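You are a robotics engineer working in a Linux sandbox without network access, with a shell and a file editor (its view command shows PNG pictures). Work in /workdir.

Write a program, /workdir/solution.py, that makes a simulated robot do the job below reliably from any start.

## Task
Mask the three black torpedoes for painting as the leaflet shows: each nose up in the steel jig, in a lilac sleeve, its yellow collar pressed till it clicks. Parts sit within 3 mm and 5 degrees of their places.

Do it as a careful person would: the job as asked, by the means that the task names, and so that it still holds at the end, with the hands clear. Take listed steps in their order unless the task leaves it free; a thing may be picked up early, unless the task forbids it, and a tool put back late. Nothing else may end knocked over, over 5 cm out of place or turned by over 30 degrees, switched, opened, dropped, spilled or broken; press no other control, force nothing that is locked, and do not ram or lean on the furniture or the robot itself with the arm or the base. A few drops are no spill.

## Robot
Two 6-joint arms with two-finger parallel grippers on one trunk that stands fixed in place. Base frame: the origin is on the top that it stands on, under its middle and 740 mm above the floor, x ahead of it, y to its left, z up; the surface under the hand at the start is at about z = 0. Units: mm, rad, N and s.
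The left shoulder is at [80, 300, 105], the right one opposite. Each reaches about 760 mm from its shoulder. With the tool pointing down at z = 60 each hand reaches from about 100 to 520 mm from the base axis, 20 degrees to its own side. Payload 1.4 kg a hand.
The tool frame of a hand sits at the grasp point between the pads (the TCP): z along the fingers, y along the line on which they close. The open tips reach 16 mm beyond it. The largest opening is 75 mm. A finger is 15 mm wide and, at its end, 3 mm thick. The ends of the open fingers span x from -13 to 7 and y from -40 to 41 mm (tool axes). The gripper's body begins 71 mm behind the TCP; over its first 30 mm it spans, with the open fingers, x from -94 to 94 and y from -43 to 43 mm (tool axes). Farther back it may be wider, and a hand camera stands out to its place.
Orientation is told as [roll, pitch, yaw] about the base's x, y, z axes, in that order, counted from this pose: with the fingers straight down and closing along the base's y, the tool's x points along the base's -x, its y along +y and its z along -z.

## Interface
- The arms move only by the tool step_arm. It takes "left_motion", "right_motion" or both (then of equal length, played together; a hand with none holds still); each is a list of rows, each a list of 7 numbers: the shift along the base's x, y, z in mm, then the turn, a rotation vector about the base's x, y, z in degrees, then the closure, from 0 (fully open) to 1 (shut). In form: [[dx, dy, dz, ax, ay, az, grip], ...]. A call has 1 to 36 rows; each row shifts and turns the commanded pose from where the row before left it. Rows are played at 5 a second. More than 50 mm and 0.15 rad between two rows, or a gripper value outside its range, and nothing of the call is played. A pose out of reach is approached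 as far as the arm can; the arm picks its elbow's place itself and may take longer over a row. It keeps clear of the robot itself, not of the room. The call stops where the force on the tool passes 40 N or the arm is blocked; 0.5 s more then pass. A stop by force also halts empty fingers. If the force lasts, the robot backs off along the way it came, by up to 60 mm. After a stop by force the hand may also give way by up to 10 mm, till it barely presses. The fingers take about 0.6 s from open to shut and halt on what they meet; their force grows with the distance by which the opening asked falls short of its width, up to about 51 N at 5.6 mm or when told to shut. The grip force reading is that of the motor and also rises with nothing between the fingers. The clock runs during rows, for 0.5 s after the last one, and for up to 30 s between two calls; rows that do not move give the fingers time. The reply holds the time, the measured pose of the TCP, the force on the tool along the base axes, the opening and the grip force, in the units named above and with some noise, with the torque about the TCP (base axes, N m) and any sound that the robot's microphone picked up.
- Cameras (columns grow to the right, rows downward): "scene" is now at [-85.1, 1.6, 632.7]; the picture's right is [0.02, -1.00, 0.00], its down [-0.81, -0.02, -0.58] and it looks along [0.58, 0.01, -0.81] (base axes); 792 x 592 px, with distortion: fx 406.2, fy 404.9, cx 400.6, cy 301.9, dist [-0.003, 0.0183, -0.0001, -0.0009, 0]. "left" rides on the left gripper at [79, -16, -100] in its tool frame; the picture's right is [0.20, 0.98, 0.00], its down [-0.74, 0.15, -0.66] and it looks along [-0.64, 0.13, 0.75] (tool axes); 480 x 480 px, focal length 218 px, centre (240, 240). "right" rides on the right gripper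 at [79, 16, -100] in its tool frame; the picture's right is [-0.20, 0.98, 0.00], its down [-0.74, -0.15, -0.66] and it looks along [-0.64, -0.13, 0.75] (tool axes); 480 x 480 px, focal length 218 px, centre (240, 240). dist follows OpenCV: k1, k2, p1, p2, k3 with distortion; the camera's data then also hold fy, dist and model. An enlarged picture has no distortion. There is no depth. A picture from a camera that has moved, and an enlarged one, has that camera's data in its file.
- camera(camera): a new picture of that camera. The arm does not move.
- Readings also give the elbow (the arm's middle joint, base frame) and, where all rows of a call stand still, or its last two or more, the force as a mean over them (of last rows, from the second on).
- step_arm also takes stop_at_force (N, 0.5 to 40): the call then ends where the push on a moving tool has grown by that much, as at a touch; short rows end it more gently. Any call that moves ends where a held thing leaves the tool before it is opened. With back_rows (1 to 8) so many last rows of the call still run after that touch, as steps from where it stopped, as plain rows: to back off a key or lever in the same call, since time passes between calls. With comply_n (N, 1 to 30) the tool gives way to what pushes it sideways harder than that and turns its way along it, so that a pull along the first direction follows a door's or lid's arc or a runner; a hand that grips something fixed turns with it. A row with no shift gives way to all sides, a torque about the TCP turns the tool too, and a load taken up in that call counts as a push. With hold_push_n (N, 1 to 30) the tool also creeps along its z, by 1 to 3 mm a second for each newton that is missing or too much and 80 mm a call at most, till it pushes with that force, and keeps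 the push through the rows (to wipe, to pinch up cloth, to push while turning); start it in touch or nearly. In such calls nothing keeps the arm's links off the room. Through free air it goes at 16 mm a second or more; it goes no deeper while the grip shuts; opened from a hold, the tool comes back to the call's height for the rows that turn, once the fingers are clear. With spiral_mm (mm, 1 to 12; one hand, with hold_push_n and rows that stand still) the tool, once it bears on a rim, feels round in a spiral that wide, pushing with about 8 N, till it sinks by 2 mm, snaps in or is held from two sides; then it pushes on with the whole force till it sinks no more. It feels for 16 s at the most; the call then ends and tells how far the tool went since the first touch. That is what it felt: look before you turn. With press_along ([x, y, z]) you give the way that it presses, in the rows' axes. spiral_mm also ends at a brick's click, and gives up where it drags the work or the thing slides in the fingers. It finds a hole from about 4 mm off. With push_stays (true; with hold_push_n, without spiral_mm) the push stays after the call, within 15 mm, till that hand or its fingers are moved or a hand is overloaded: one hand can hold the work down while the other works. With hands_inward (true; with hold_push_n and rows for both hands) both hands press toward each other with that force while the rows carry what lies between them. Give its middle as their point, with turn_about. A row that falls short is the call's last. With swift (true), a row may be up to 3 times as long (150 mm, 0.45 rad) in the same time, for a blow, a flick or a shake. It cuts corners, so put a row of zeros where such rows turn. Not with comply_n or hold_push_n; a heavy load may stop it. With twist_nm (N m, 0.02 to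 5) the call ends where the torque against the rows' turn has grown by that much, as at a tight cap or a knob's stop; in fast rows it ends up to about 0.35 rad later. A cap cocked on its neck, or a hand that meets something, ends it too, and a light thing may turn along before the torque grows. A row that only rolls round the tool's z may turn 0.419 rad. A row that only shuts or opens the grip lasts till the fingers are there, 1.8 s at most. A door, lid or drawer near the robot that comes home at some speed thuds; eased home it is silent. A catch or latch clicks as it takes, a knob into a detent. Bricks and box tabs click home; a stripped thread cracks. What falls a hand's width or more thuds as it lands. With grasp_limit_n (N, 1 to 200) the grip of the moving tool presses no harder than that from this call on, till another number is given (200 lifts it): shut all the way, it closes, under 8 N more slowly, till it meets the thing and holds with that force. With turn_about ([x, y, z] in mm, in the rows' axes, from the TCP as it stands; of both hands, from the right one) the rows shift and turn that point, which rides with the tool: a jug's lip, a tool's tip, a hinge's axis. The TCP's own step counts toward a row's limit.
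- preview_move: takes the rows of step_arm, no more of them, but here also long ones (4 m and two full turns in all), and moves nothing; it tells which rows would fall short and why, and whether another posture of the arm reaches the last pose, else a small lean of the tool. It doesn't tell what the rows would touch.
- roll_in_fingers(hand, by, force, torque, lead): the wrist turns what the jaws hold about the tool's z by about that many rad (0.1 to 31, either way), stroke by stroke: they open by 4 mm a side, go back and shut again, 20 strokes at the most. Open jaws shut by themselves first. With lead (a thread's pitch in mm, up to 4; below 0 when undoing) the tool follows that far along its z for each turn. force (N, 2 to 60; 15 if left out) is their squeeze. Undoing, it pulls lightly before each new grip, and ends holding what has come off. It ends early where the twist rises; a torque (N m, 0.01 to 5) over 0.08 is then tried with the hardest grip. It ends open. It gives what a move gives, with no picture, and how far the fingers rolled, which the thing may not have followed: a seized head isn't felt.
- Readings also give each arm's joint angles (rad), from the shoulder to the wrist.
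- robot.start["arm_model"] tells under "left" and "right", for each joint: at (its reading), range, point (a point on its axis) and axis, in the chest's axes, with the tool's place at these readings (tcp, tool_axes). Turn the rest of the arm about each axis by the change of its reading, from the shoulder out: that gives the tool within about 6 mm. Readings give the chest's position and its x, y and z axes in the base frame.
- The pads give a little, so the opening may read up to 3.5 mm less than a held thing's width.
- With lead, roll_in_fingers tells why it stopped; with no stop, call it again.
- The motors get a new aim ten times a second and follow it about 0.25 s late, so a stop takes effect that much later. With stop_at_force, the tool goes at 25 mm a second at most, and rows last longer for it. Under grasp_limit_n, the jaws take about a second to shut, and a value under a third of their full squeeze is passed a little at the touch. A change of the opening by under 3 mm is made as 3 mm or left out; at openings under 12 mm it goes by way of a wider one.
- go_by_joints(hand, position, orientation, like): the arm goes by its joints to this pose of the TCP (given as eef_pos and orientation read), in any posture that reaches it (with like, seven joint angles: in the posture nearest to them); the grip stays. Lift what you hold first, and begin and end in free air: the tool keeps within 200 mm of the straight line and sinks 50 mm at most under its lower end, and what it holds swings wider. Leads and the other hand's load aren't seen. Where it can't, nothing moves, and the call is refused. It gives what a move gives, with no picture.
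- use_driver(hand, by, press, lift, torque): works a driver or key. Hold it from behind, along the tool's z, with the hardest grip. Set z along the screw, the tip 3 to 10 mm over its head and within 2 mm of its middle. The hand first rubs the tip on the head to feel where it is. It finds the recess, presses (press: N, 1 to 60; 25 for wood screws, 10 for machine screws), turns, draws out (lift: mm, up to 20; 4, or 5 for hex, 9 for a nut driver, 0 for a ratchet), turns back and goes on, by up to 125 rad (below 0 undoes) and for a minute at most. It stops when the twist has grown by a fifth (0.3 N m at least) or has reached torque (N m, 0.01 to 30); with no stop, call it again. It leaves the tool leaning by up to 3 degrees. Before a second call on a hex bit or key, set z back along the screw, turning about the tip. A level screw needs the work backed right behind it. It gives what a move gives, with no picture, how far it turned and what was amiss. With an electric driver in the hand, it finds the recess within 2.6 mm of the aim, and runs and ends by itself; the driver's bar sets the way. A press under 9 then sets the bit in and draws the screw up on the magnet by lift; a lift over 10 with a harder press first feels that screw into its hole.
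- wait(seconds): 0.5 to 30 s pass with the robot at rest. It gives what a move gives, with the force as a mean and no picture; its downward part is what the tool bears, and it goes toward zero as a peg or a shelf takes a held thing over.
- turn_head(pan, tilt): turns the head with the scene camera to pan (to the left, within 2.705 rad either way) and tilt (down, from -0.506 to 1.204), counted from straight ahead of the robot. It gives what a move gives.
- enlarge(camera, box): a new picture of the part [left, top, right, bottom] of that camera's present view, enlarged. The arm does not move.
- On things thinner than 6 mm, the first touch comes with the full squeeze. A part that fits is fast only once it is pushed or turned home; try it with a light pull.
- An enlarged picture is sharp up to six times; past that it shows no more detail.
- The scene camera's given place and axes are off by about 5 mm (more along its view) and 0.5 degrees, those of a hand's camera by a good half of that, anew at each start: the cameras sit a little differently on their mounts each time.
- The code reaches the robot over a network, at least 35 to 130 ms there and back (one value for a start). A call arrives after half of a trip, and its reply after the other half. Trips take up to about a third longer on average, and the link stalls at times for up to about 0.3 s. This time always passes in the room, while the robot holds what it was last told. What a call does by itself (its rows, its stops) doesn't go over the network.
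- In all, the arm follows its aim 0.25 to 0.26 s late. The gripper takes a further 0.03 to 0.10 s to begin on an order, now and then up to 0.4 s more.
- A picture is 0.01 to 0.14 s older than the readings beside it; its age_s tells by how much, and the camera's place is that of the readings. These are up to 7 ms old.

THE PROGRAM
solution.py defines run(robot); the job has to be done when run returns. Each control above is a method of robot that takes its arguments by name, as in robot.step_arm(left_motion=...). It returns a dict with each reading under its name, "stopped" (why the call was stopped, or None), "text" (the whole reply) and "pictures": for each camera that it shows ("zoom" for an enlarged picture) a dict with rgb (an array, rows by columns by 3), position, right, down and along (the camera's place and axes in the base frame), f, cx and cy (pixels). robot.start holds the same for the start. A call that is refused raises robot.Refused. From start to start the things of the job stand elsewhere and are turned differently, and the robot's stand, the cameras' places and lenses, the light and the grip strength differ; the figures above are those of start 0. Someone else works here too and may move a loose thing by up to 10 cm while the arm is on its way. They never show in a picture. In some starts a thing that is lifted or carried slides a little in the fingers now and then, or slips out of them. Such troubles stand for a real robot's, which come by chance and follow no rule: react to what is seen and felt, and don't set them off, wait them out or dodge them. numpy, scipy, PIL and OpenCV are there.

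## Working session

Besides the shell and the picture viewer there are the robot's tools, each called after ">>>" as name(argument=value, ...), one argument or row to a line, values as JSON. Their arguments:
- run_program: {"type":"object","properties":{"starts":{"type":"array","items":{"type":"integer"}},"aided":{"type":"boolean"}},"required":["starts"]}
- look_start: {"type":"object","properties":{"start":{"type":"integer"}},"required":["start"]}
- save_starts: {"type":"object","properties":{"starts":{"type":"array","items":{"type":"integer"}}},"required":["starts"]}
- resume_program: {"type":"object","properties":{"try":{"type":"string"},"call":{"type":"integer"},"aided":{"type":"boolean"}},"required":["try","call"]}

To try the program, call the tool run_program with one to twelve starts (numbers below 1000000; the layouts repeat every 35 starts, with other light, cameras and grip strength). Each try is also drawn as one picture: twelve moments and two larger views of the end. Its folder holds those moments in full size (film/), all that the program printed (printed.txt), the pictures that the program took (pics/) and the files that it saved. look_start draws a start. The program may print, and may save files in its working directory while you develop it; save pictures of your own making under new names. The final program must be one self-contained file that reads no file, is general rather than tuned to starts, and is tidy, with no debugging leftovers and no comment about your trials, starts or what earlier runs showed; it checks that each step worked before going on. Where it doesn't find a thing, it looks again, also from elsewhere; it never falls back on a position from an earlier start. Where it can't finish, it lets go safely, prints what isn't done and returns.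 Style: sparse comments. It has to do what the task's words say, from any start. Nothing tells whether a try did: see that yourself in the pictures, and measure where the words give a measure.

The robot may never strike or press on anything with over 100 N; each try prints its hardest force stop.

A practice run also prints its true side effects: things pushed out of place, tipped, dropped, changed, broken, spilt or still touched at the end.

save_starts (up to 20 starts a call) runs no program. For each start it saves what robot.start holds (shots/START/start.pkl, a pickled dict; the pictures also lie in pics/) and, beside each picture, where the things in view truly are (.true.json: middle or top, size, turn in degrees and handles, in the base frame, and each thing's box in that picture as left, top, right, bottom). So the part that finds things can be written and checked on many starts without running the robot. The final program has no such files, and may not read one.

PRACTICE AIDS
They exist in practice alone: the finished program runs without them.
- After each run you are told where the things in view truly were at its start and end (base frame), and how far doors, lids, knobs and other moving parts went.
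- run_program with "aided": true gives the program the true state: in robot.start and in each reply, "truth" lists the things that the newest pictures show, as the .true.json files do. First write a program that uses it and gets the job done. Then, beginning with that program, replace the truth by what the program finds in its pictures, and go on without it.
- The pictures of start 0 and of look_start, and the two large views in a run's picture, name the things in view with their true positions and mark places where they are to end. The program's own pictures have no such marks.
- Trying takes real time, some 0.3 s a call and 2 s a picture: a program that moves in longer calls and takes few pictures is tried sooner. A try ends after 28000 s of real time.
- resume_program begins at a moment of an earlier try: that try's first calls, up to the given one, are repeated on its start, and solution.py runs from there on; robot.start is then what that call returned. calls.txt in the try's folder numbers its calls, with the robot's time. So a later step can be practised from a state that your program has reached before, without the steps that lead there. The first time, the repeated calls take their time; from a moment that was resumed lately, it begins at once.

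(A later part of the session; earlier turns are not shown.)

```bash
cd /workdir && cat src/a_geometry.py src/b_shapes.py src/c_sight.py
```

```text
"""Masks three torpedoes: each into the jig, then a sleeve over it, then a collar pressed on.

Lengths are mm. Poses are 4 x 4 matrices; a part's origin is the middle of its foot, z its axis.
"""
import itertools
import re
from collections import namedtuple
from contextlib import contextmanager

import cv2
import numpy as np
from scipy.optimize import least_squares
from scipy.spatial.transform import Rotation

X, Y, Z = np.eye(3)
DEG = np.pi / 180
DOWN = np.diag([-1.0, 1.0, -1.0])
inv, norm = np.linalg.inv, np.linalg.norm


class Trouble(Exception):
    """A step did not work."""


# ---------------------------------------------------------------- geometry

def unit(v):
    return v / np.maximum(norm(v, axis=-1, keepdims=True), 1e-9)


def turn(vector):
    return Rotation.from_rotvec(vector).as_matrix()


def turn_of(matrix):
    return Rotation.from_matrix(matrix).as_rotvec()


def turn_between(a, b):
    across = np.cross(a, b)
    return turn(unit(across) * np.arctan2(norm(across), a @ b))


def pose_of(place=(0, 0, 0), axes=np.eye(3)):
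    place = np.asarray(place, float)
    pose = np.zeros(np.broadcast_shapes(place.shape[:-1], axes.shape[:-2]) + (4, 4))
    pose[..., :3, :3], pose[..., :3, 3], pose[..., 3, 3] = axes, place, 1
    return pose


def carry(pose, points):
    return np.asarray(points, float) @ pose[:3, :3].T + pose[:3, 3]


def shifted(pose, by):
    return pose_of(by) @ pose


def twist(x, pivot):
    """The motion that shifts the pivot by x[:3] and turns about it by x[3:]."""
    axes = turn(x[3:])
    return pose_of(pivot + x[:3] - axes @ pivot, axes)


def difference(a, b):
    """Shift and turn that lead from pose b to pose a."""
    spin = turn_of(a[..., :3, :3] @ np.swapaxes(b[..., :3, :3], -1, -2))
    return np.concatenate([a[..., :3, 3] - b[..., :3, 3], spin], -1)


def between(a, b, step):
    """Poses on the straight way from a to b, without a."""
    d = difference(b, a)
    count = max(1, int(np.ceil(max(norm(d[:3]), 280 * norm(d[3:])) / step)))
    share = np.arange(1, count + 1)[:, None] / count
    return pose_of(a[:3, 3] + share * d[:3], turn(share * d[3:]) @ a[:3, :3])


def tool_axes(heading, tilt):
    """The tool leaning forward from straight down by tilt, towards heading."""
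    return turn(heading * Z) @ turn(-tilt * Y) @ DOWN


def heading_of(v):
    return np.arctan2(v[1], v[0])


def wrap(angle):
    return (angle + np.pi) % (2 * np.pi) - np.pi


def spread_of(shift, degrees, axes=np.eye(3)):
    """Square root of a pose's covariance, from deviations along and about the given axes."""
    sizes = np.r_[np.broadcast_to(shift, 3), np.broadcast_to(degrees, 3) * DEG]
    return np.kron(np.eye(2), axes) * sizes


class Chain:
    """An arm's kinematics. Angles count from the upper arm upright and the tool level ahead."""

    JOINTS = [0, 1, 3, 4, 5, 6]
    ZERO = np.array([0, 0, np.pi / 2, 0, np.pi / 2, 0])
    AXES = np.array([Z, Y, Y, Y, Z, X])
    LEAST_BEND = 0.4

    def __init__(self, model, chest):
        points = np.array(model["point"])[self.JOINTS] + chest
        axes = unit(np.array(model["axis"])[self.JOINTS])
        motion = np.eye(4)
        for j, angle in enumerate(self.ZERO - np.array(model["at"])[self.JOINTS]):
            step = twist(np.r_[0, 0, 0, axes[j] * angle], points[j])
            points[j], axes[j] = carry(motion, points[j]), motion[:3, :3] @ axes[j]
            motion = motion @ step
        signs = np.sign(np.sum(axes * self.AXES, 1))[:, None]
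        self.limits = np.sort((np.array(model["range"])[self.JOINTS] - self.ZERO[:, None]) * signs)
        tcp = carry(motion, np.add(model["tcp"], chest))
        points[4:] = points[4, 0], 0, points[5, 2]
        points[:, 1] = tcp[1] = points[0, 1]
        self.points, self.base = points, points[0]
        self.tool = pose_of(tcp, tool_axes(0, np.pi / 2))
        self.bones = np.diff(points[:5], axis=0) @ [1, 0, 1j]
        self.limits[2, 0] = np.angle(self.bones[2] / self.bones[1]) + self.LEAST_BEND

    def links(self, q):
        """How each link has moved from its place at zero angles."""
        motion, motions = np.eye(4), []
        for j, point in enumerate(self.points):
            axes = turn(q[..., j, None] * self.AXES[j])
            motion = motion @ pose_of(point - axes @ point, axes)
            motions.append(motion)
        return motions

    def forward(self, q):
        return self.links(q)[-1] @ self.tool

    def inverse(self, pose):
        """Joint angles; beyond the arm's length the elbow comes out past its limit."""
        axes = pose[..., :3, :3] @ self.tool[:3, :3].T
        wrist = pose[..., :3, 3] + axes @ (self.points[4] - self.tool[:3, 3]) - self.base
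        yaw = np.arctan2(wrist[..., 1], wrist[..., 0])
        rest = turn(-yaw[..., None] * Z) @ axes
        pitch = np.arctan2(-rest[..., 2, 0], rest[..., 0, 0])
        neck, upper, fore, last = self.bones
        span = (norm(wrist[..., :2], axis=-1) + 1j * wrist[..., 2]
                - neck - last * np.exp(-1j * pitch))
        cosine = (abs(span) ** 2 - abs(upper) ** 2 - abs(fore) ** 2) / (2 * abs(upper * fore))
        elbow = np.arccos(np.clip(cosine, -1, 0.98)) + np.angle(fore / upper)
        shoulder = np.angle((upper + fore * np.exp(-1j * elbow)) / span)
        return np.stack([yaw, shoulder, np.where(cosine < 1.05, elbow, -2.0),
                         pitch - shoulder - elbow, np.arcsin(np.clip(rest[..., 1, 0], -1, 1)),
                         np.arctan2(-rest[..., 1, 2], rest[..., 1, 1])], -1)

    def room(self, q):
        """The least distance of a joint from its limit."""
        return np.minimum(q - self.limits[:, 0], self.limits[:, 1] - q).min(-1)

    def jacobian(self, q, point):
        columns = []
        for motion, origin, axis in zip(self.links(q), self.points, self.AXES):
            axis = motion[:3, :3] @ axis
            columns.append(np.r_[np.cross(axis, point - carry(motion, origin)), axis])
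        return np.array(columns).T

    def weight(self, q):
        """Rough torque of the arm's own weight on each joint, in N m."""
        p = self.points
        centres = [p[0], (p[1] + p[2]) / 2, (p[2] + p[3]) / 2, p[4] + 40 * Z, p[4] + 35 * X,
                   p[4] + 70 * X]
        load, moment, torques = 0, 0, []
        for j, motion in reversed(list(enumerate(self.links(q)))):
            newtons = (0, 13, 10, 4.5, 4, 7)[j]
            load, moment = load + newtons, moment + newtons * (motion @ np.r_[centres[j], 1])
            lever = (moment - load * (motion @ np.r_[p[j], 1]))[..., :3]
            torques.append(np.sum(np.cross(lever, -Z) * (motion[..., :3, :3] @ self.AXES[j]), -1))
        return np.stack(torques[::-1], -1) / 1000


# ---------------------------------------------------------------- shapes

# A convex piece of a shape: its corners, what tells it from its ground, the spacing of its
# outline's samples and the spans of height in which that outline counts.
Piece = namedtuple("Piece", "points colour spacing spans", defaults=[((-np.inf, np.inf),)])
Kind = namedtuple("Kind", "name length radius shape")
DARK, YELLOW, LILAC = range(3)


def lathe(profile, x=0.0, y=0.0):
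    angles = np.arange(72) * 5 * DEG
    return np.array([[x + r * np.cos(a), y + r * np.sin(a), z] for z, r in profile for a in angles])


def box(*spans):
    return np.array(list(itertools.product(*spans)), float)


BOARD_Z = 10.0
JIG_TOP, SOCKET_TOP, SOCKET_FLOOR = 21.4, 45.4, 6.0
# The jig's top, the board and the table: height, middle and half size in the jig's frame.
LEVELS = [(JIG_TOP, (0, 0), (40, 110)), (0, (-30, 0), (180, 380)), (-BOARD_Z, (0, 0), (np.inf,) * 2)]
HEAD_POLE = (np.array([(0.0, 0.0, 0.0), (-30.0, 0.0, 600.0)]), 50)
STANDS = {"torpedo": (18, 18, 46), "sleeve": (7, 7, 25)}
SOCKETS = (-65.0, 0.0, 65.0)
JIG = ([Piece(box((-39.9, 39.9), (-109.7, 109.7), (0.3, JIG_TOP)), DARK, 5)]
       + [Piece(lathe([(JIG_TOP, 12.35), (SOCKET_TOP, 12.35)], y=y), YELLOW, 2, [(28, 50)])
          for y in SOCKETS]
       + [Piece(lathe([(SOCKET_TOP, 8.7)], y=y), DARK, 2.5) for y in SOCKETS])
TORPEDO = Kind("torpedo", 168.0, 7.5, [Piece(
    lathe([(0, 7.5), (146, 7.5), (150, 7.35), (154, 6.95), (158, 6.25), (162, 5.1), (165, 3.5),
           (167, 1.6), (167.8, 0.2)]), DARK, 1.5, [(-1, 6), (42, 170)])])
SLEEVE = Kind("sleeve", 98.0, 9.5, [Piece(lathe([(0, 9.5), (98, 9.5)]), LILAC, 1.5)])
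COLLAR = Kind("collar", 12.0, 11.7, [Piece(lathe([(0, 11.7), (12, 11.7)]), YELLOW, 1)])
KINDS = (TORPEDO, SLEEVE, COLLAR)
# Where a sleeve's and a collar's foot belong, counted from the torpedo's tail.
SLEEVE_SEAT = SOCKET_TOP - SOCKET_FLOOR
COLLAR_SEAT = SLEEVE_SEAT + SLEEVE.length
FINGERTIP = np.array([6.0, 0.0, 15.5])


def fingers(gap):
    """The two fingertips in the tool's frame."""
    tip = [(7, 0, 14), (7, 2.85, 14), (-4.6, 0, 14), (-4.6, 2.7, 14)]
    knee = [(6.8, 0, -13.2), (6.8, 7.7, -13.2), (-25.5, 0, -13.2), (-25.5, 2, -13.2)]
    root = [(6.6, 0, -42), (6.6, 20.6, -42), (-47.5, 0, -42), (-47.5, 2, -42)]
    return [Piece((np.array(corners) + gap / 2 * Y) * [1, side, 1], DARK, 0.7, [span])
            for side in (1, -1)
            for corners, span in ((tip + knee, (-13, 15)), (knee + root, (-32, -13.4)))]


def end_for_end(kind):
    return pose_of(kind.length * Z, turn(np.pi * X))


def either_way(kind, pose):
    return [pose, pose @ end_for_end(kind)] if kind is TORPEDO else [pose]


def squeezed(kind, gap):
    """A part's shape between the fingers, which close along its y."""
    scale = [1, 1 if kind is TORPEDO else min(1, (gap + 0.6) / 2 / kind.radius), 1]
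    return [piece._replace(points=piece.points * scale) for piece in kind.shape]


def section(shape, low, high):
    """The shape with only the outline between two heights."""
    return [piece._replace(spans=[(max(a, low), min(b, high)) for a, b in piece.spans])
            for piece in shape]


# ---------------------------------------------------------------- sight

Fit = namedtuple("Fit", "pose spread match seen")


class View:
    """A picture without distortion, and the pose of its camera."""

    def __init__(self, picture, correction=np.eye(4)):
        axes = np.array([picture["right"], picture["down"], picture["along"]]).T
        self.pose = correction @ pose_of(picture["position"], turn(turn_of(axes)))
        self.f, self.centre = picture["f"], np.array([picture["cx"], picture["cy"]]) - 0.5
        self.size = np.array(picture["rgb"].shape[1::-1])
        self.rgb = cv2.GaussianBlur(np.asarray(picture["rgb"], np.float32), (0, 0), 0.8)
        red, green, blue = cv2.split(np.log(self.rgb + 10))
        # Darkness, yellowness and lilacness, each scaled so that 1 is a clear difference.
        self.colours = cv2.merge([-(red + green + blue) / 0.9, (red + green - 2 * blue) / 0.7,
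                                  (red + blue - 2 * green) / 0.24])

    @property
    def place(self):
        return self.pose[:3, 3]

    def depth(self, points):
        return (points - self.place) @ self.pose[:3, 2]

    def pixel(self, points):
        local = (points - self.place) @ self.pose[:3, :3]
        return self.centre + self.f * local[..., :2] / np.maximum(local[..., 2:], 1)

    def ray(self, pixels):
        flat = (np.asarray(pixels, float) - self.centre) / self.f
        return unit(flat @ self.pose[:3, :2].T + self.pose[:3, 2])

    def at_height(self, pixels, z):
        ray = self.ray(pixels)
        return self.place + ray * (z - self.place[2]) / np.minimum(ray[..., 2:], -1e-3)

    def shows(self, points, border=3):
        pixels = self.pixel(points)
        return ((pixels > border) & (pixels < self.size - 1 - border)).all(-1)


def sample(image, pixels):
    pixels = pixels.astype(np.float32)
    return cv2.remap(image, pixels[..., 0], pixels[..., 1], cv2.INTER_LINEAR,
                     borderMode=cv2.BORDER_REPLICATE)


def outline(view, shape, pose):
    """Points of the outline in view, their outward normals and colours, and their share of all."""
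    points, tangents, colours = [], [], []
    eye = carry(inv(pose), view.place)
    for piece in shape:
        rays = piece.points - eye
        rays = rays @ turn_between(Z, unit(unit(rays).mean(0)))
        flat = 1000 * rays[:, :2] / np.maximum(rays[:, 2:], 1)
        hull = cv2.convexHull(flat.astype(np.float32), returnPoints=False).ravel()
        loop = piece.points[np.r_[hull, hull[0]]]
        sides = np.diff(loop, axis=0)
        ends = np.r_[0, np.cumsum(norm(sides, axis=1))]
        marks = np.arange(piece.spacing / 2, ends[-1], piece.spacing)
        index = np.searchsorted(ends, marks) - 1
        along = unit(sides[index])
        found = loop[index] + along * (marks - ends[index])[:, None]
        keep = np.any([(found[:, 2] >= a) & (found[:, 2] <= b) for a, b in piece.spans], 0)
        points.append(found[keep])
        tangents.append(along[keep])
        colours.append(np.full(keep.sum(), piece.colour))
    points = carry(pose, np.vstack(points))
    along = unit(view.pixel(points + 0.1 * np.vstack(tangents) @ pose[:3, :3].T)
                 - view.pixel(points))
    keep = view.shows(points)
    return (points[keep], (along[:, ::-1] * [1, -1])[keep], np.concatenate(colours)[keep],
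            keep.sum() / max(len(keep), 1))


def contrast(view, pixels, normals, colours, width):
    """How much more of their colour lies inside than outside; pixels is points by tries by 2."""
    step = width * normals[:, None]
    both = sample(view.colours, pixels - step) - sample(view.colours, pixels + step)
    return both[np.arange(len(colours)), :, colours]


def nearest_edges(view, pixels, normals, colours, reach):
    """Distance along each normal to the best edge within reach, and whether there is one."""
    steps = np.arange(-reach - 1, reach + 1.1, 0.5)
    line = pixels[:, None] + steps[:, None] * normals[:, None]
    rgb = sample(view.rgb, line)
    slope = norm(rgb[:, 2:] - rgb[:, :-2], axis=2)
    right = np.clip(contrast(view, line[:, 2:-2], normals, colours, 2), 0, 1)
    peak = (slope[:, 1:-1] >= slope[:, :-2]) & (slope[:, 1:-1] >= slope[:, 2:]) & (right > 0.35)
    merit = peak * right * np.sqrt(slope[:, 1:-1]) / (1 + (steps[2:-2] / reach) ** 2)
    rows, best = np.arange(len(pixels)), merit.argmax(1)
    a, b, c = (slope[rows, best + k] for k in range(3))
    return steps[best + 2] + 0.25 * (a - c) / np.minimum(a - 2 * b + c, -1e-6), peak[rows, best]


def fit(view, shape, pose, spread, pivot=None, slack=0.0):
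    """Moves a pose, within its spread about the pivot, till the outline lies on the picture's edges.

    The camera may itself be off by about slack mm. The result has the narrowed spread, the share
    of the outline in view that lies on an edge (match) and the share that is in view (seen).
    """
    pivot = pose[:3, 3] if pivot is None else pivot
    count = spread.shape[1]
    state, width = np.zeros(count + 3), 2.0
    for stage in range(7):
        x = spread @ state[:count]
        points, normals, colours, seen = outline(view, shape, twist(x, pivot) @ pose)
        if len(points) < 12:
            return Fit(pose, spread, 0.0, 0.0)
        pixels = view.pixel(points)
        scale = view.f / np.median(view.depth(points))
        moves = spread[:3].T + np.cross(spread[3:].T, (points - pivot - x[:3])[:, None])
        flow = np.concatenate([(view.pixel(points[:, None] + 1e-3 * moves) - pixels[:, None]) * 1e3,
                               np.tile(slack * scale * np.eye(2), (len(points), 1, 1)),
                               max(0.25, 0.1 * scale) * normals[:, None]], 1)
        pixels = pixels + state[count:] @ flow[:, count:]
        slopes = np.einsum("nkd,nd->nk", flow, normals)
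        if stage == 0:
            state, width = coarse_state(view, pixels, normals, colours, flow, scale)
            continue
        reach = max(2.0, 0.4 * scale, width * (3, 2, 1, 0.5, 0, 0)[stage - 1])
        gaps, found = nearest_edges(view, pixels, normals, colours, round(reach))
        gaps, change = np.where(found, gaps, 0), np.zeros_like(state)
        noise = max(reach / 3, 0.03 * scale * np.sqrt(len(points)))
        for _ in range(6):
            weights = found / (1 + ((gaps - slopes @ change) / (reach / 4)) ** 2) / noise ** 2
            information = slopes.T * weights @ slopes + np.eye(count + 3)
            change = np.linalg.solve(information, slopes.T @ (weights * gaps) - state)
        state = state + change
    match = np.mean(found & (abs(gaps - slopes @ change) < max(1.0, 0.25 * scale)))
    narrowed = spread @ np.linalg.cholesky(inv(information)[:count, :count])
    return Fit(twist(spread @ state[:count], pivot) @ pose, narrowed, match, seen)


def coarse_state(view, pixels, normals, colours, flow, scale):
    """Searches a grid over the two ways in which the outline is least certain."""
    sizes, ways = np.linalg.eigh(np.einsum("nkd,nld->kl", flow, flow) / len(flow))
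    sizes, ways = np.sqrt(np.maximum(sizes[-2:], 1e-6)), ways[:, -2:]
    width = max(2.0, 0.8 * scale, sizes[1] / 9)
    ticks = [np.arange(-n, n + 1) * width / size
             for size, n in zip(sizes, (3.2 * sizes / width).astype(int))]
    states = np.array(list(itertools.product(*ticks))) @ ways.T
    merit = np.clip(contrast(view, pixels[:, None] + states @ flow, normals, colours, width), -1, 1)
    return states[np.argmax(merit.mean(0) - 0.004 * np.sum(states ** 2, 1))], width


def snap(robot, camera, lens, points):
    """A new picture without distortion, enlarged around the points if there are any."""
    low, high = np.zeros(2), lens.size.astype(float)
    if points is not None:
        pixels = np.clip(lens.pixel(np.asarray(points)), low, high)
        size = lens.size * max(1 / 6, (np.ptp(pixels, axis=0) / lens.size).max())
        low = np.clip((pixels.min(0) + pixels.max(0) - size) / 2, 0, high - size)
        high = low + size
    corners = [int(round(v)) for v in (*low, *high)]
    return robot.enlarge(camera=camera, box=corners)["pictures"]["zoom"]


def around(points, margin):
    return (np.reshape(points, (-1, 1, 3)) + margin * np.vstack([np.eye(3), -np.eye(3)])).reshape(-1, 3)
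```

```bash
cd /workdir && cat src/d_bench.py src/e_arm.py
```

```text
# ---------------------------------------------------------------- the bench

class Part:
    def __init__(self, kind, pose, match=1.0):
        self.kind, self.pose, self.match = kind, pose, match

    @property
    def ends(self):
        return carry(self.pose, [0 * Z, self.kind.length * Z])

    @property
    def middle(self):
        return self.ends.mean(0)

    @property
    def slope(self):
        return abs(self.pose[2, 2])

    @property
    def upright(self):
        return self.slope > 0.9

    @property
    def ground(self):
        """The height of what it rests on."""
        return self.pose[2, 3] if self.upright else self.middle[2] - self.kind.radius

    @property
    def shape(self):
        """What shows of it: a standing torpedo has its tail in a block."""
        sunk = self.kind is TORPEDO and self.upright
        return section(self.kind.shape, 52 if sunk else -1, 200)


def lying_axes(axis):
    """Axes of a lying part, x downward."""
    down = unit(axis * axis[2] - Z)
    return np.array([down, np.cross(axis, down), axis]).T


class Bench:
    """What the scene camera knows: the jig, what is stacked in its sockets, and the loose parts."""

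    def __init__(self, robot):
        self.robot = robot
        self.lens = View(robot.start["pictures"]["scene"])
        self.correction = np.eye(4)
        self.jig, self.back = None, None
        self.stacks = [{} for _ in SOCKETS]
        self.loose, self.in_hand, self.stands = [], [], []

    def look(self, points=None):
        return View(snap(self.robot, "scene", self.lens, points), self.correction)

    def turn_head(self, pan, tilt):
        self.robot.turn_head(pan=float(pan), tilt=float(tilt))
        self.correction = np.eye(4)
        self.lens = View(self.robot.camera(camera="scene")["pictures"]["scene"])

    def socket(self, index, height=SOCKET_TOP):
        return self.jig @ pose_of([0, SOCKETS[index], height])

    def seat(self, kind, index):
        """Where a part belongs, and the height over that at which it starts to go on."""
        if kind is TORPEDO:
            return self.socket(index, SOCKET_FLOOR), SOCKET_TOP - SOCKET_FLOOR
        height = SLEEVE_SEAT if kind is SLEEVE else COLLAR_SEAT
        return self.stacks[index]["torpedo"].pose @ pose_of(height * Z), TORPEDO.length - height

    def sway(self, index):
        """How far a torpedo stands off its socket's axis at the collar's top."""
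        top = (COLLAR_SEAT + COLLAR.length) * Z
        return carry(self.stacks[index]["torpedo"].pose, top) - carry(self.socket(index, SOCKET_FLOOR), top)

    def lacking(self, kind):
        return [k for k, stack in enumerate(self.stacks) if kind.name not in stack]

    def ready_for(self, kind):
        earlier = KINDS[:KINDS.index(kind)]
        return [k for k in self.lacking(kind) if all(k not in self.lacking(other) for other in earlier)]

    def missing(self, kind):
        """How many parts of a kind are not accounted for."""
        return len(self.lacking(kind)) - sum(part.kind is kind for part in self.loose + self.in_hand)

    @property
    def parts(self):
        return self.loose + [part for stack in self.stacks for part in stack.values()]

    def face_the_jig(self):
        """Turns the head to the jig and corrects the camera so that the jig stands level."""
        for pan in (0, -0.5, 0.5, -1, 1):
            self.turn_head(pan, 0.9)
            found = self.find_jig(spread_of(8, [0.7, 0.7, 3]))
            if found is not None:
                break
        else:
            raise Trouble("the jig was not found")
        self.turn_head(heading_of(found[:3, 3] - self.lens.place), 0.9)
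        found = self.check_jig(found, spread_of(8, 0.7))
        if found is None:
            raise Trouble("the jig was lost from sight")
        level = twist(np.r_[0, 0, 0, turn_of(turn_between(found[:3, 2], Z))], self.lens.place)
        middle = (level @ found)[:3, 3]
        ray = middle - self.lens.place
        self.correction = shifted(level, ray * (BOARD_Z - middle[2]) / ray[2])
        self.lens.pose = self.correction @ self.lens.pose
        self.jig = self.correction @ found
        self.back = self.jig[0, 3] + 160

    @property
    def jig_shape(self):
        return JIG[:4] + [bore for bore, stack in zip(JIG[4:], self.stacks) if not stack]

    def check_jig(self, pose, spread):
        view = self.look(around(carry(pose, JIG[0].points), 35))
        found = fit(view, self.jig_shape, fit(view, self.jig_shape, pose, spread).pose, spread)
        return found.pose if found.match > 0.5 else None

    def find_jig(self, spread):
        """Looks for brass spots in a row at the sockets' pitch."""
        view = self.look()
        spots = view.at_height(yellow_spots(view), BOARD_Z + (JIG_TOP + SOCKET_TOP) / 2)
        rows = [(norm(a + c - 2 * b) + abs(norm(c - a) - np.ptp(SOCKETS)), b, c - a)
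                for a, b, c in itertools.permutations(spots[norm(spots, axis=1) < 750], 3)
                if c[1] > a[1]]
        for misfit, middle, along in sorted(rows, key=lambda row: row[0])[:4]:
            if misfit < 25:
                guess = pose_of([*middle[:2], BOARD_Z], turn((heading_of(along) - np.pi / 2) * Z))
                found = self.check_jig(guess, spread)
                if found is not None:
                    return found
        return None

    def survey(self, in_hand):
        level = spread_of([6, 6, 0], [0, 0, 3])
        jig = self.check_jig(self.jig, level)
        jig = self.find_jig(level) if jig is None else jig
        if jig is None:
            raise Trouble("the jig was lost from sight")
        self.jig, self.in_hand = jig, in_hand
        self.stacks = [self.inspect(index) for index in range(len(SOCKETS))]
        view = self.look()
        self.loose = [part for part in self.loose if is_still_there(view, part)]
        self.search(self, view)

    def inspect(self, index):
        """The parts in a socket, by name."""
        seat = self.socket(index, SOCKET_FLOOR)
        view = self.look(around(carry(seat, [20 * Z, 190 * Z]), 22))
        lean = spread_of([0.2, 0.2, 0.3], [1.5, 1.5, 0])
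        pivot = self.socket(index, 25)[:3, 3]
        nose = fit(view, section(TORPEDO.shape, 155, 200), seat, lean, pivot)
        bare = fit(view, section(TORPEDO.shape, 50, 200), seat, lean, pivot)
        if bare.match > 0.8:
            return {"torpedo": Part(TORPEDO, bare.pose)}
        if nose.match < 0.5:
            return {}
        stack = {}
        for kind, height in ((SLEEVE, SLEEVE_SEAT), (COLLAR, COLLAR_SEAT)):
            found = fit(view, kind.shape, nose.pose @ pose_of(height * Z), spread_of([0.7, 0.7, 6], 0.7))
            if found.match > 0.5:
                stack[kind.name] = Part(kind, found.pose)
        if stack or bare.match > 0.5:
            stack["torpedo"] = Part(TORPEDO, nose.pose)
        return stack

    def search(self, camera, view):
        """Looks for the missing parts in a view; of doubtful finds, the best are kept."""
        for kind in KINDS:
            wanted, found = max(0, self.missing(kind)), []
            for guesses in itertools.islice(self.guesses(view, kind), wanted + 4 if wanted else 0):
                part = self.check_guesses(camera, [self.grounded(view, guess) for guess in guesses])
                if part.match > 0.6 and all(norm(part.middle - p.middle) > 12 for p in self.parts + found):
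                    found.append(part)
                if sum(part.match > 0.85 for part in found) == wanted:
                    break
            self.loose += sorted(found, key=lambda part: -part.match)[:wanted]
        for part in self.loose:
            new = all(norm(pose[:3, 3] - part.ends[0]) > 5 for pose, _ in self.stands)
            if new and part.upright and part.kind.name in STANDS:
                self.stands.append((pose_of(part.ends[0]), STANDS[part.kind.name]))

    @staticmethod
    def check_guesses(camera, guesses):
        view = camera.look(around([guess.ends for guess in guesses], 25))
        return max((settled_fit(view, guess) for guess in guesses),
                   key=lambda part: part.match + (0.1 if part.upright else -0.1 * part.slope))

    def within_reach(self, points):
        return (points[..., 0] > 0) & (points[..., 0] < self.back) & (abs(points[..., 1]) < 750)

    def grounded(self, view, part):
        """A part guessed at the board's height, moved along the line of sight onto what is there."""
        base = min(part.ends, key=lambda end: end[2]) if part.slope > 0.1 else part.middle
        ray = base - view.place
        for rise, middle, half in LEVELS:
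            by = ray * rise / ray[2]
            if (abs(carry(inv(self.jig), base + by)[:2] - middle) < half).all():
                break
        return Part(part.kind, shifted(part.pose, by))

    def laid_flat(self, part):
        """Where a fallen part is if it lies level, as the scene camera sees it."""
        foot, top = self.lens.at_height(self.lens.pixel(part.ends), BOARD_Z + part.kind.radius)
        middle = pose_of((foot + top) / 2, lying_axes(unit(top - foot)))
        return self.grounded(self.lens, Part(part.kind, middle @ pose_of(-part.kind.length / 2 * Z)))

    def guesses(self, view, kind):
        """For each patch of the kind's colour, best first, the ways that a part might be there."""
        blank = np.ones(view.rgb.shape[:2], np.float32)
        for part in self.parts:
            blot(blank, view, carry(part.pose, part.kind.shape[0].points))
        for piece in JIG[1:4]:
            blot(blank, view, carry(self.jig, piece.points))
        if kind is COLLAR:
            for spot in yellow_spots(view, blank):
                flat, rolled = (view.at_height(spot, BOARD_Z + z) for z in (7, kind.radius))
                if self.within_reach(flat):
                    ways = [lying_axes(turn(a * DEG * Z) @ X) for a in range(0, 180, 20)]
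                    yield ([Part(kind, pose_of(flat - 7 * Z))]
                           + [Part(kind, pose_of(rolled, way) @ pose_of(-6 * Z)) for way in ways])
            return
        spots = carry(self.jig, box(range(-190, 131, 40), range(-360, 361, 40), [0]))
        spots = view.pixel(spots[view.shows(spots)])
        board = sample(view.colours, spots[None]) if len(spots) > 20 else view.colours
        dark, yellow, lilac = cv2.split(view.colours - np.median(board, (0, 1)))
        mask = np.clip((dark - 2.3) * (abs(yellow) < 0.8) if kind is TORPEDO else lilac - 0.3, 0, 1)
        while True:
            merit, best = max((best_rod(view, mask, blank, kind, upright, self.within_reach)
                               for upright in (True, False)), key=lambda rod: rod[0])
            if merit < 0.35:
                return
            spot = view.pixel(best.middle)
            _, rival = best_rod(view, mask, blank, kind, not best.upright,
                                lambda centres: norm(view.pixel(centres) - spot, axis=1) < 12)
            lying, standing = sorted((best, rival), key=lambda part: part.upright)
            yield [standing, *look_alikes(view, lying)]
            blot(blank, view, carry(best.pose, kind.shape[0].points))

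    def obstacles(self, without=()):
        """Boxes (pose, half sizes) and rods (ends, radius) to keep clear of."""
        boxes, rods = [(pose_of(-500 * Z), [np.inf, np.inf, 500])], [HEAD_POLE]
        if self.jig is None:
            return boxes, rods
        boxes += [(self.jig @ pose_of([*middle, top - 50]), [*half, 50]) for top, middle, half in LEVELS[:2]]
        boxes += [(pose_of([self.back + 100, self.jig[1, 3], 0]), [100, 260, 280]), *self.stands]
        rods += [([self.socket(k, z)[:3, 3] for z in (20, 36)], 14) for k in range(len(SOCKETS))]
        for part in self.parts:
            if part not in without:
                inset = min(part.kind.radius - 2, part.kind.length / 2 - 1) * part.pose[:3, 2]
                rods.append((part.ends + [inset, -inset], part.kind.radius + 1))
        return boxes, rods


def yellow_spots(view, blank=1.0):
    """Middles of the yellow patches, the yellowest first."""
    yellow = (view.colours[..., YELLOW] - np.median(view.colours[..., YELLOW])) * blank
    mask = cv2.morphologyEx((yellow > 1.7).astype(np.uint8), cv2.MORPH_CLOSE, np.ones((3, 3)))
    count, labels, stats, _ = cv2.connectedComponentsWithStats(mask)
    order = sorted((k for k in range(1, count) if 8 < stats[k, 4] < 900),
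                   key=lambda k: -yellow[labels == k].mean())
    return stats[order, :2] + (stats[order, 2:4] - 1) / 2


def blot(image, view, points):
    hull = cv2.convexHull(view.pixel(points).round().astype(np.int32))
    cv2.fillConvexPoly(image, hull, 0)
    cv2.polylines(image, [hull], True, 0, 2)


def best_rod(view, mask, blank, kind, upright, allowed):
    """The standing or lying part that covers the mask best, and its merit."""
    sunk = 48 if upright and kind is TORPEDO else 0
    middle, length = (kind.length + sunk) / 2, kind.length - sunk
    centres = view.at_height(np.argwhere(mask * blank > 0.6)[:, ::-1],
                             BOARD_Z + (middle if upright else kind.radius))
    centres = centres[allowed(centres)]
    centres = centres[::1 + len(centres) // 12000]
    best = (-1.0, Part(kind, np.eye(4)))
    axes = [Z] if upright else [turn(a * DEG * Z) @ X for a in range(0, 180, 5)]
    for axis in axes if len(centres) else []:
        side = (kind.radius + 4) * unit(np.cross(axis, centres - view.place))[:, None]
        line = centres[:, None] + np.linspace(-0.46, 0.46, 10)[:, None] * length * axis
        beyond = centres[:, None] + np.outer([-1, 1], axis) * (length / 2 + kind.radius + 3)
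        inside = sample(mask * blank, view.pixel(line)).mean(1)
        outside = sample(mask, view.pixel(np.hstack([line + side, line - side, beyond]))).mean(1)
        k = np.argmax(inside - outside)
        if inside[k] - outside[k] > best[0]:
            pose = pose_of(centres[k] - middle * axis, np.eye(3) if upright else lying_axes(axis))
            best = (inside[k] - outside[k], Part(kind, pose))
    return best


def look_alikes(view, part):
    """A lying part either way round, level or with one end propped up towards the camera."""
    ray = part.middle - view.place
    across = unit(np.cross(ray, part.pose[:3, 2]))
    for degrees in (0, 15, -15, 30, -30):
        pose = twist(np.r_[0, 0, 0, degrees * DEG * across], part.middle) @ part.pose
        pose = shifted(pose, ray / ray[2] * abs(pose[2, 2]) * part.kind.length / 2)
        for way in either_way(part.kind, pose):
            yield Part(part.kind, pose_of(way[:3, 3], lying_axes(way[:3, 2])))


def settled_fit(view, part):
    """Fits a part that stands or lies at rest."""
    if part.upright:
        lean = 0.7 if part.kind is TORPEDO else 0.2
        spread, pivot = spread_of([4, 4, 0.5], [lean, lean, 0]), part.ends[0]
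    else:
        sizes = ([1, 5, 5], [8, 1, 0]) if part.kind is COLLAR else ([4, 5, 8], [3, 3, 0])
        spread, pivot = spread_of(*sizes, part.pose[:3, :3]), part.middle
    found = fit(view, part.shape, part.pose, spread, pivot)
    return Part(part.kind, found.pose, found.match * found.seen)


def is_still_there(view, part):
    found = settled_fit(view, part)
    return found.match > (0.65 if part.upright else 0.85) and norm(found.middle - part.middle) < 1.5


# ---------------------------------------------------------------- arms

class Arm:
    """One arm, steered by where its fingers truly are rather than by where they are read."""

    OPENING = 75.0
    # How far a joint trails its command through friction.
    LAG = np.array([0.006, 0.014, 0.016, 0.015, 0.010, 0.010])
    STIFFNESS = np.array([80, 80, 80, 10, 10, 10]) * 1000.0
    # The errors of the readings (joint zeros, sag per N m, shift): usual value and likely spread.
    USUAL = np.r_[[0] * 6, np.array([0.03, 0.03, 0.7, 0.7]) * DEG, 0, 0, 0]
    LIKELY = np.r_[np.array([0.6, 0.4, 0.4, 3, 3, 3, 0.05, 0.05, 0.4, 0.5]) * DEG, 15, 15, 6]

    def __init__(self, robot, side):
        self.robot, self.side = robot, side
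        self.chain = Chain(robot.start["arm_model"][side], np.array(robot.start["chest position"]))
        self.take_in(robot.start)
        self.aim, self.closure = self.reading, 0.0
        self.clicks, self.dropped = 0, False
        self.bracket = inv(self.reading) @ View(robot.start["pictures"][side]).pose
        self.mount = self.bracket
        self.lens = robot.start["pictures"][side]
        self.errors, self.sightings = self.USUAL.copy(), []
        self.local = np.eye(4)
        self.lag = np.array([-self.LAG, self.LAG])

    def take_in(self, reply):
        axes = Rotation.from_euler("xyz", reply[self.side + "_orientation"]).as_matrix() @ DOWN
        self.reading = pose_of(reply[self.side + "_eef_pos"], axes)
        self.force = np.array(reply[self.side + "_ft_force"])
        self.gap = reply[self.side + "_finger_gap"]

    @property
    def q(self):
        return self.chain.inverse(self.reading)

    @property
    def pose(self):
        return self.local @ self.modelled(self.q, self.errors)

    @property
    def tip(self):
        return carry(self.pose, FINGERTIP)

    @property
    def closed(self):
        return self.closure > 0.7

    def bend(self, q, errors):
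        return errors[:6] + np.r_[0, errors[6:10], 0] * self.chain.weight(q)

    def modelled(self, q, errors):
        return shifted(self.chain.forward(q + self.bend(q, errors)), errors[10:])

    def joints_for(self, pose):
        q = self.chain.inverse(shifted(inv(self.local) @ pose, -self.errors[10:]))
        return q - self.bend(q - self.bend(q, self.errors), self.errors)

    def learn(self, pose, spread):
        """Refits the arm's errors with one more sighting of the tool's true pose."""
        loose = spread_of(1.0, 0.3)
        weight = inv(np.linalg.cholesky(spread @ spread.T + loose @ loose.T))
        self.sightings.append((self.q, pose, weight))
        qs, poses, weights = map(np.array, zip(*self.sightings))

        def misfit(errors):
            off = weights @ difference(self.modelled(qs, errors), poses)[..., None]
            return np.r_[off.ravel(), (errors - self.USUAL) / self.LIKELY]

        self.errors = least_squares(misfit, self.errors, x_scale=self.LIKELY, loss="soft_l1",
                                    f_scale=2).x
        self.local = pose @ inv(self.modelled(self.q, self.errors))

    def look(self, points=None):
        """A picture from the hand's camera, enlarged around the points if there are any."""
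        lens = View(self.lens)
        lens.pose = self.pose @ self.mount
        view = View(snap(self.robot, self.side, lens, points))
        self.reading = view.pose @ inv(self.bracket)
        view.pose = self.pose @ self.mount
        return view

    def play(self, aims, **options):
        """Sends commanded poses as rows."""
        aims = [pose for a, b in zip([self.aim, *aims], aims) for pose in between(a, b, 40)]
        for first in range(0, len(aims), 36):
            batch = np.array([self.aim, *aims[first:first + 36]])
            rows = difference(batch[1:], batch[:-1]) / [1, 1, 1, DEG, DEG, DEG]
            rows = [row + [self.closure] for row in rows.tolist()]
            reply = self.robot.step_arm(**{self.side + "_motion": rows}, **options)
            self.take_in(reply)
            self.aim = batch[-1]
            self.clicks += bool(re.search(r"heard:.*(snap|click)", reply["text"]))
            if reply["stopped"]:
                self.aim = self.reading
                self.dropped |= "left the tool" in reply["stopped"]
                raise Trouble(f"the {self.side} arm stopped: {reply['stopped']}")

    def grip(self, gap, newtons=200):
        self.closure = float(1 - gap / self.OPENING)
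        self.play([self.aim] * 3, grasp_limit_n=newtons)

    def relax(self):
        self.play(between(self.aim, self.reading, 12))

    def thrust(self, force, point):
        """How far the joints have to be commanded beyond their place to push with a force."""
        q = self.q
        return force @ self.chain.jacobian(q + self.bend(q, self.errors), point)[:3] / self.STIFFNESS

    def push(self, goal, force, point):
        thrust = self.thrust(force, point)
        aim = self.chain.forward(self.joints_for(goal) + thrust + np.clip(thrust, *self.lag))
        self.play([*between(self.aim, aim, 6), aim])

    def follow(self, qs, rest=1, thrust=0.0):
        """Moves through joint angles, a set a row, leading each joint by the lag that it will have."""
        if self.chain.room(np.array(qs)).min() < -0.22:
            raise Trouble(f"the {self.side} arm does not reach there")
        lead, aims = self.chain.inverse(self.aim) - self.q - thrust, []
        for q, step in zip(qs, np.diff([self.q, *qs], axis=0)):
            lead = np.clip(lead + 8 * step, *self.lag)
            aims.append(self.chain.forward(q + lead + thrust))
        self.play(aims + aims[-1:] * rest)

    def slide(self, goal, step=6.0, thrust=0.0):
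        self.follow(self.joints_for(between(self.pose, goal, step)), thrust=thrust)

    def settle(self, goal, focus=None, within=(0.6, 1.5, 0.8), tries=6):
        """Works off the rest of the way, till the focus is within (sideways, height, degrees)."""
        focus = goal[:3, 3] if focus is None else focus
        scale = 1 / np.array([within[0], within[0], within[1], *[within[2] * DEG] * 2, 3 * DEG])
        target, stuck = self.joints_for(goal), np.zeros(6)
        for _ in range(tries):
            q = self.q
            effect = scale[:, None] * self.chain.jacobian(q + self.bend(q, self.errors), focus)
            wanted = effect @ (target - q)
            if norm(wanted) < 1.2:
                return True
            step = least_slip_step(effect, wanted)
            lead = np.where(step > 0, self.lag[1], self.lag[0])
            lead = np.where(step == 0, 0.5 * (self.chain.inverse(self.aim) - q + self.lag.mean(0)), lead)
            stuck = np.where(stuck * step > 0, stuck, 0)
            self.play([self.chain.forward(q + step + lead + stuck)] * 2)
            gone = (self.q - q) * np.sign(step)
            moved = gone > 0.0012
            for j in np.flatnonzero(moved):
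                seen = q[j] + step[j] + lead[j] + stuck[j] - self.q[j]
                self.lag[int(step[j] > 0), j] += 0.4 * np.clip(seen - lead[j], -0.008, 0.008)
            stuck = np.where(moved, 0, stuck + np.sign(step) * 0.2 * self.LAG)
        return False


def least_slip_step(effect, wanted):
    """The joint step for a small correction; a joint that starts to move does so with a jerk."""
    jerk = norm(effect, axis=0) * [0.0015, 0.0025, 0.0025, 0.001, 0.001, 0.0015]
    best, best_cost = None, np.inf
    for used in itertools.product((True, False), repeat=6):
        if any(used):
            step = np.linalg.lstsq(effect * used, wanted, rcond=None)[0] * used
            cost = np.sum((effect @ step - wanted) ** 2) + np.sum((jerk * used) ** 2)
            if cost < best_cost:
                best, best_cost = step, cost
    return best
```

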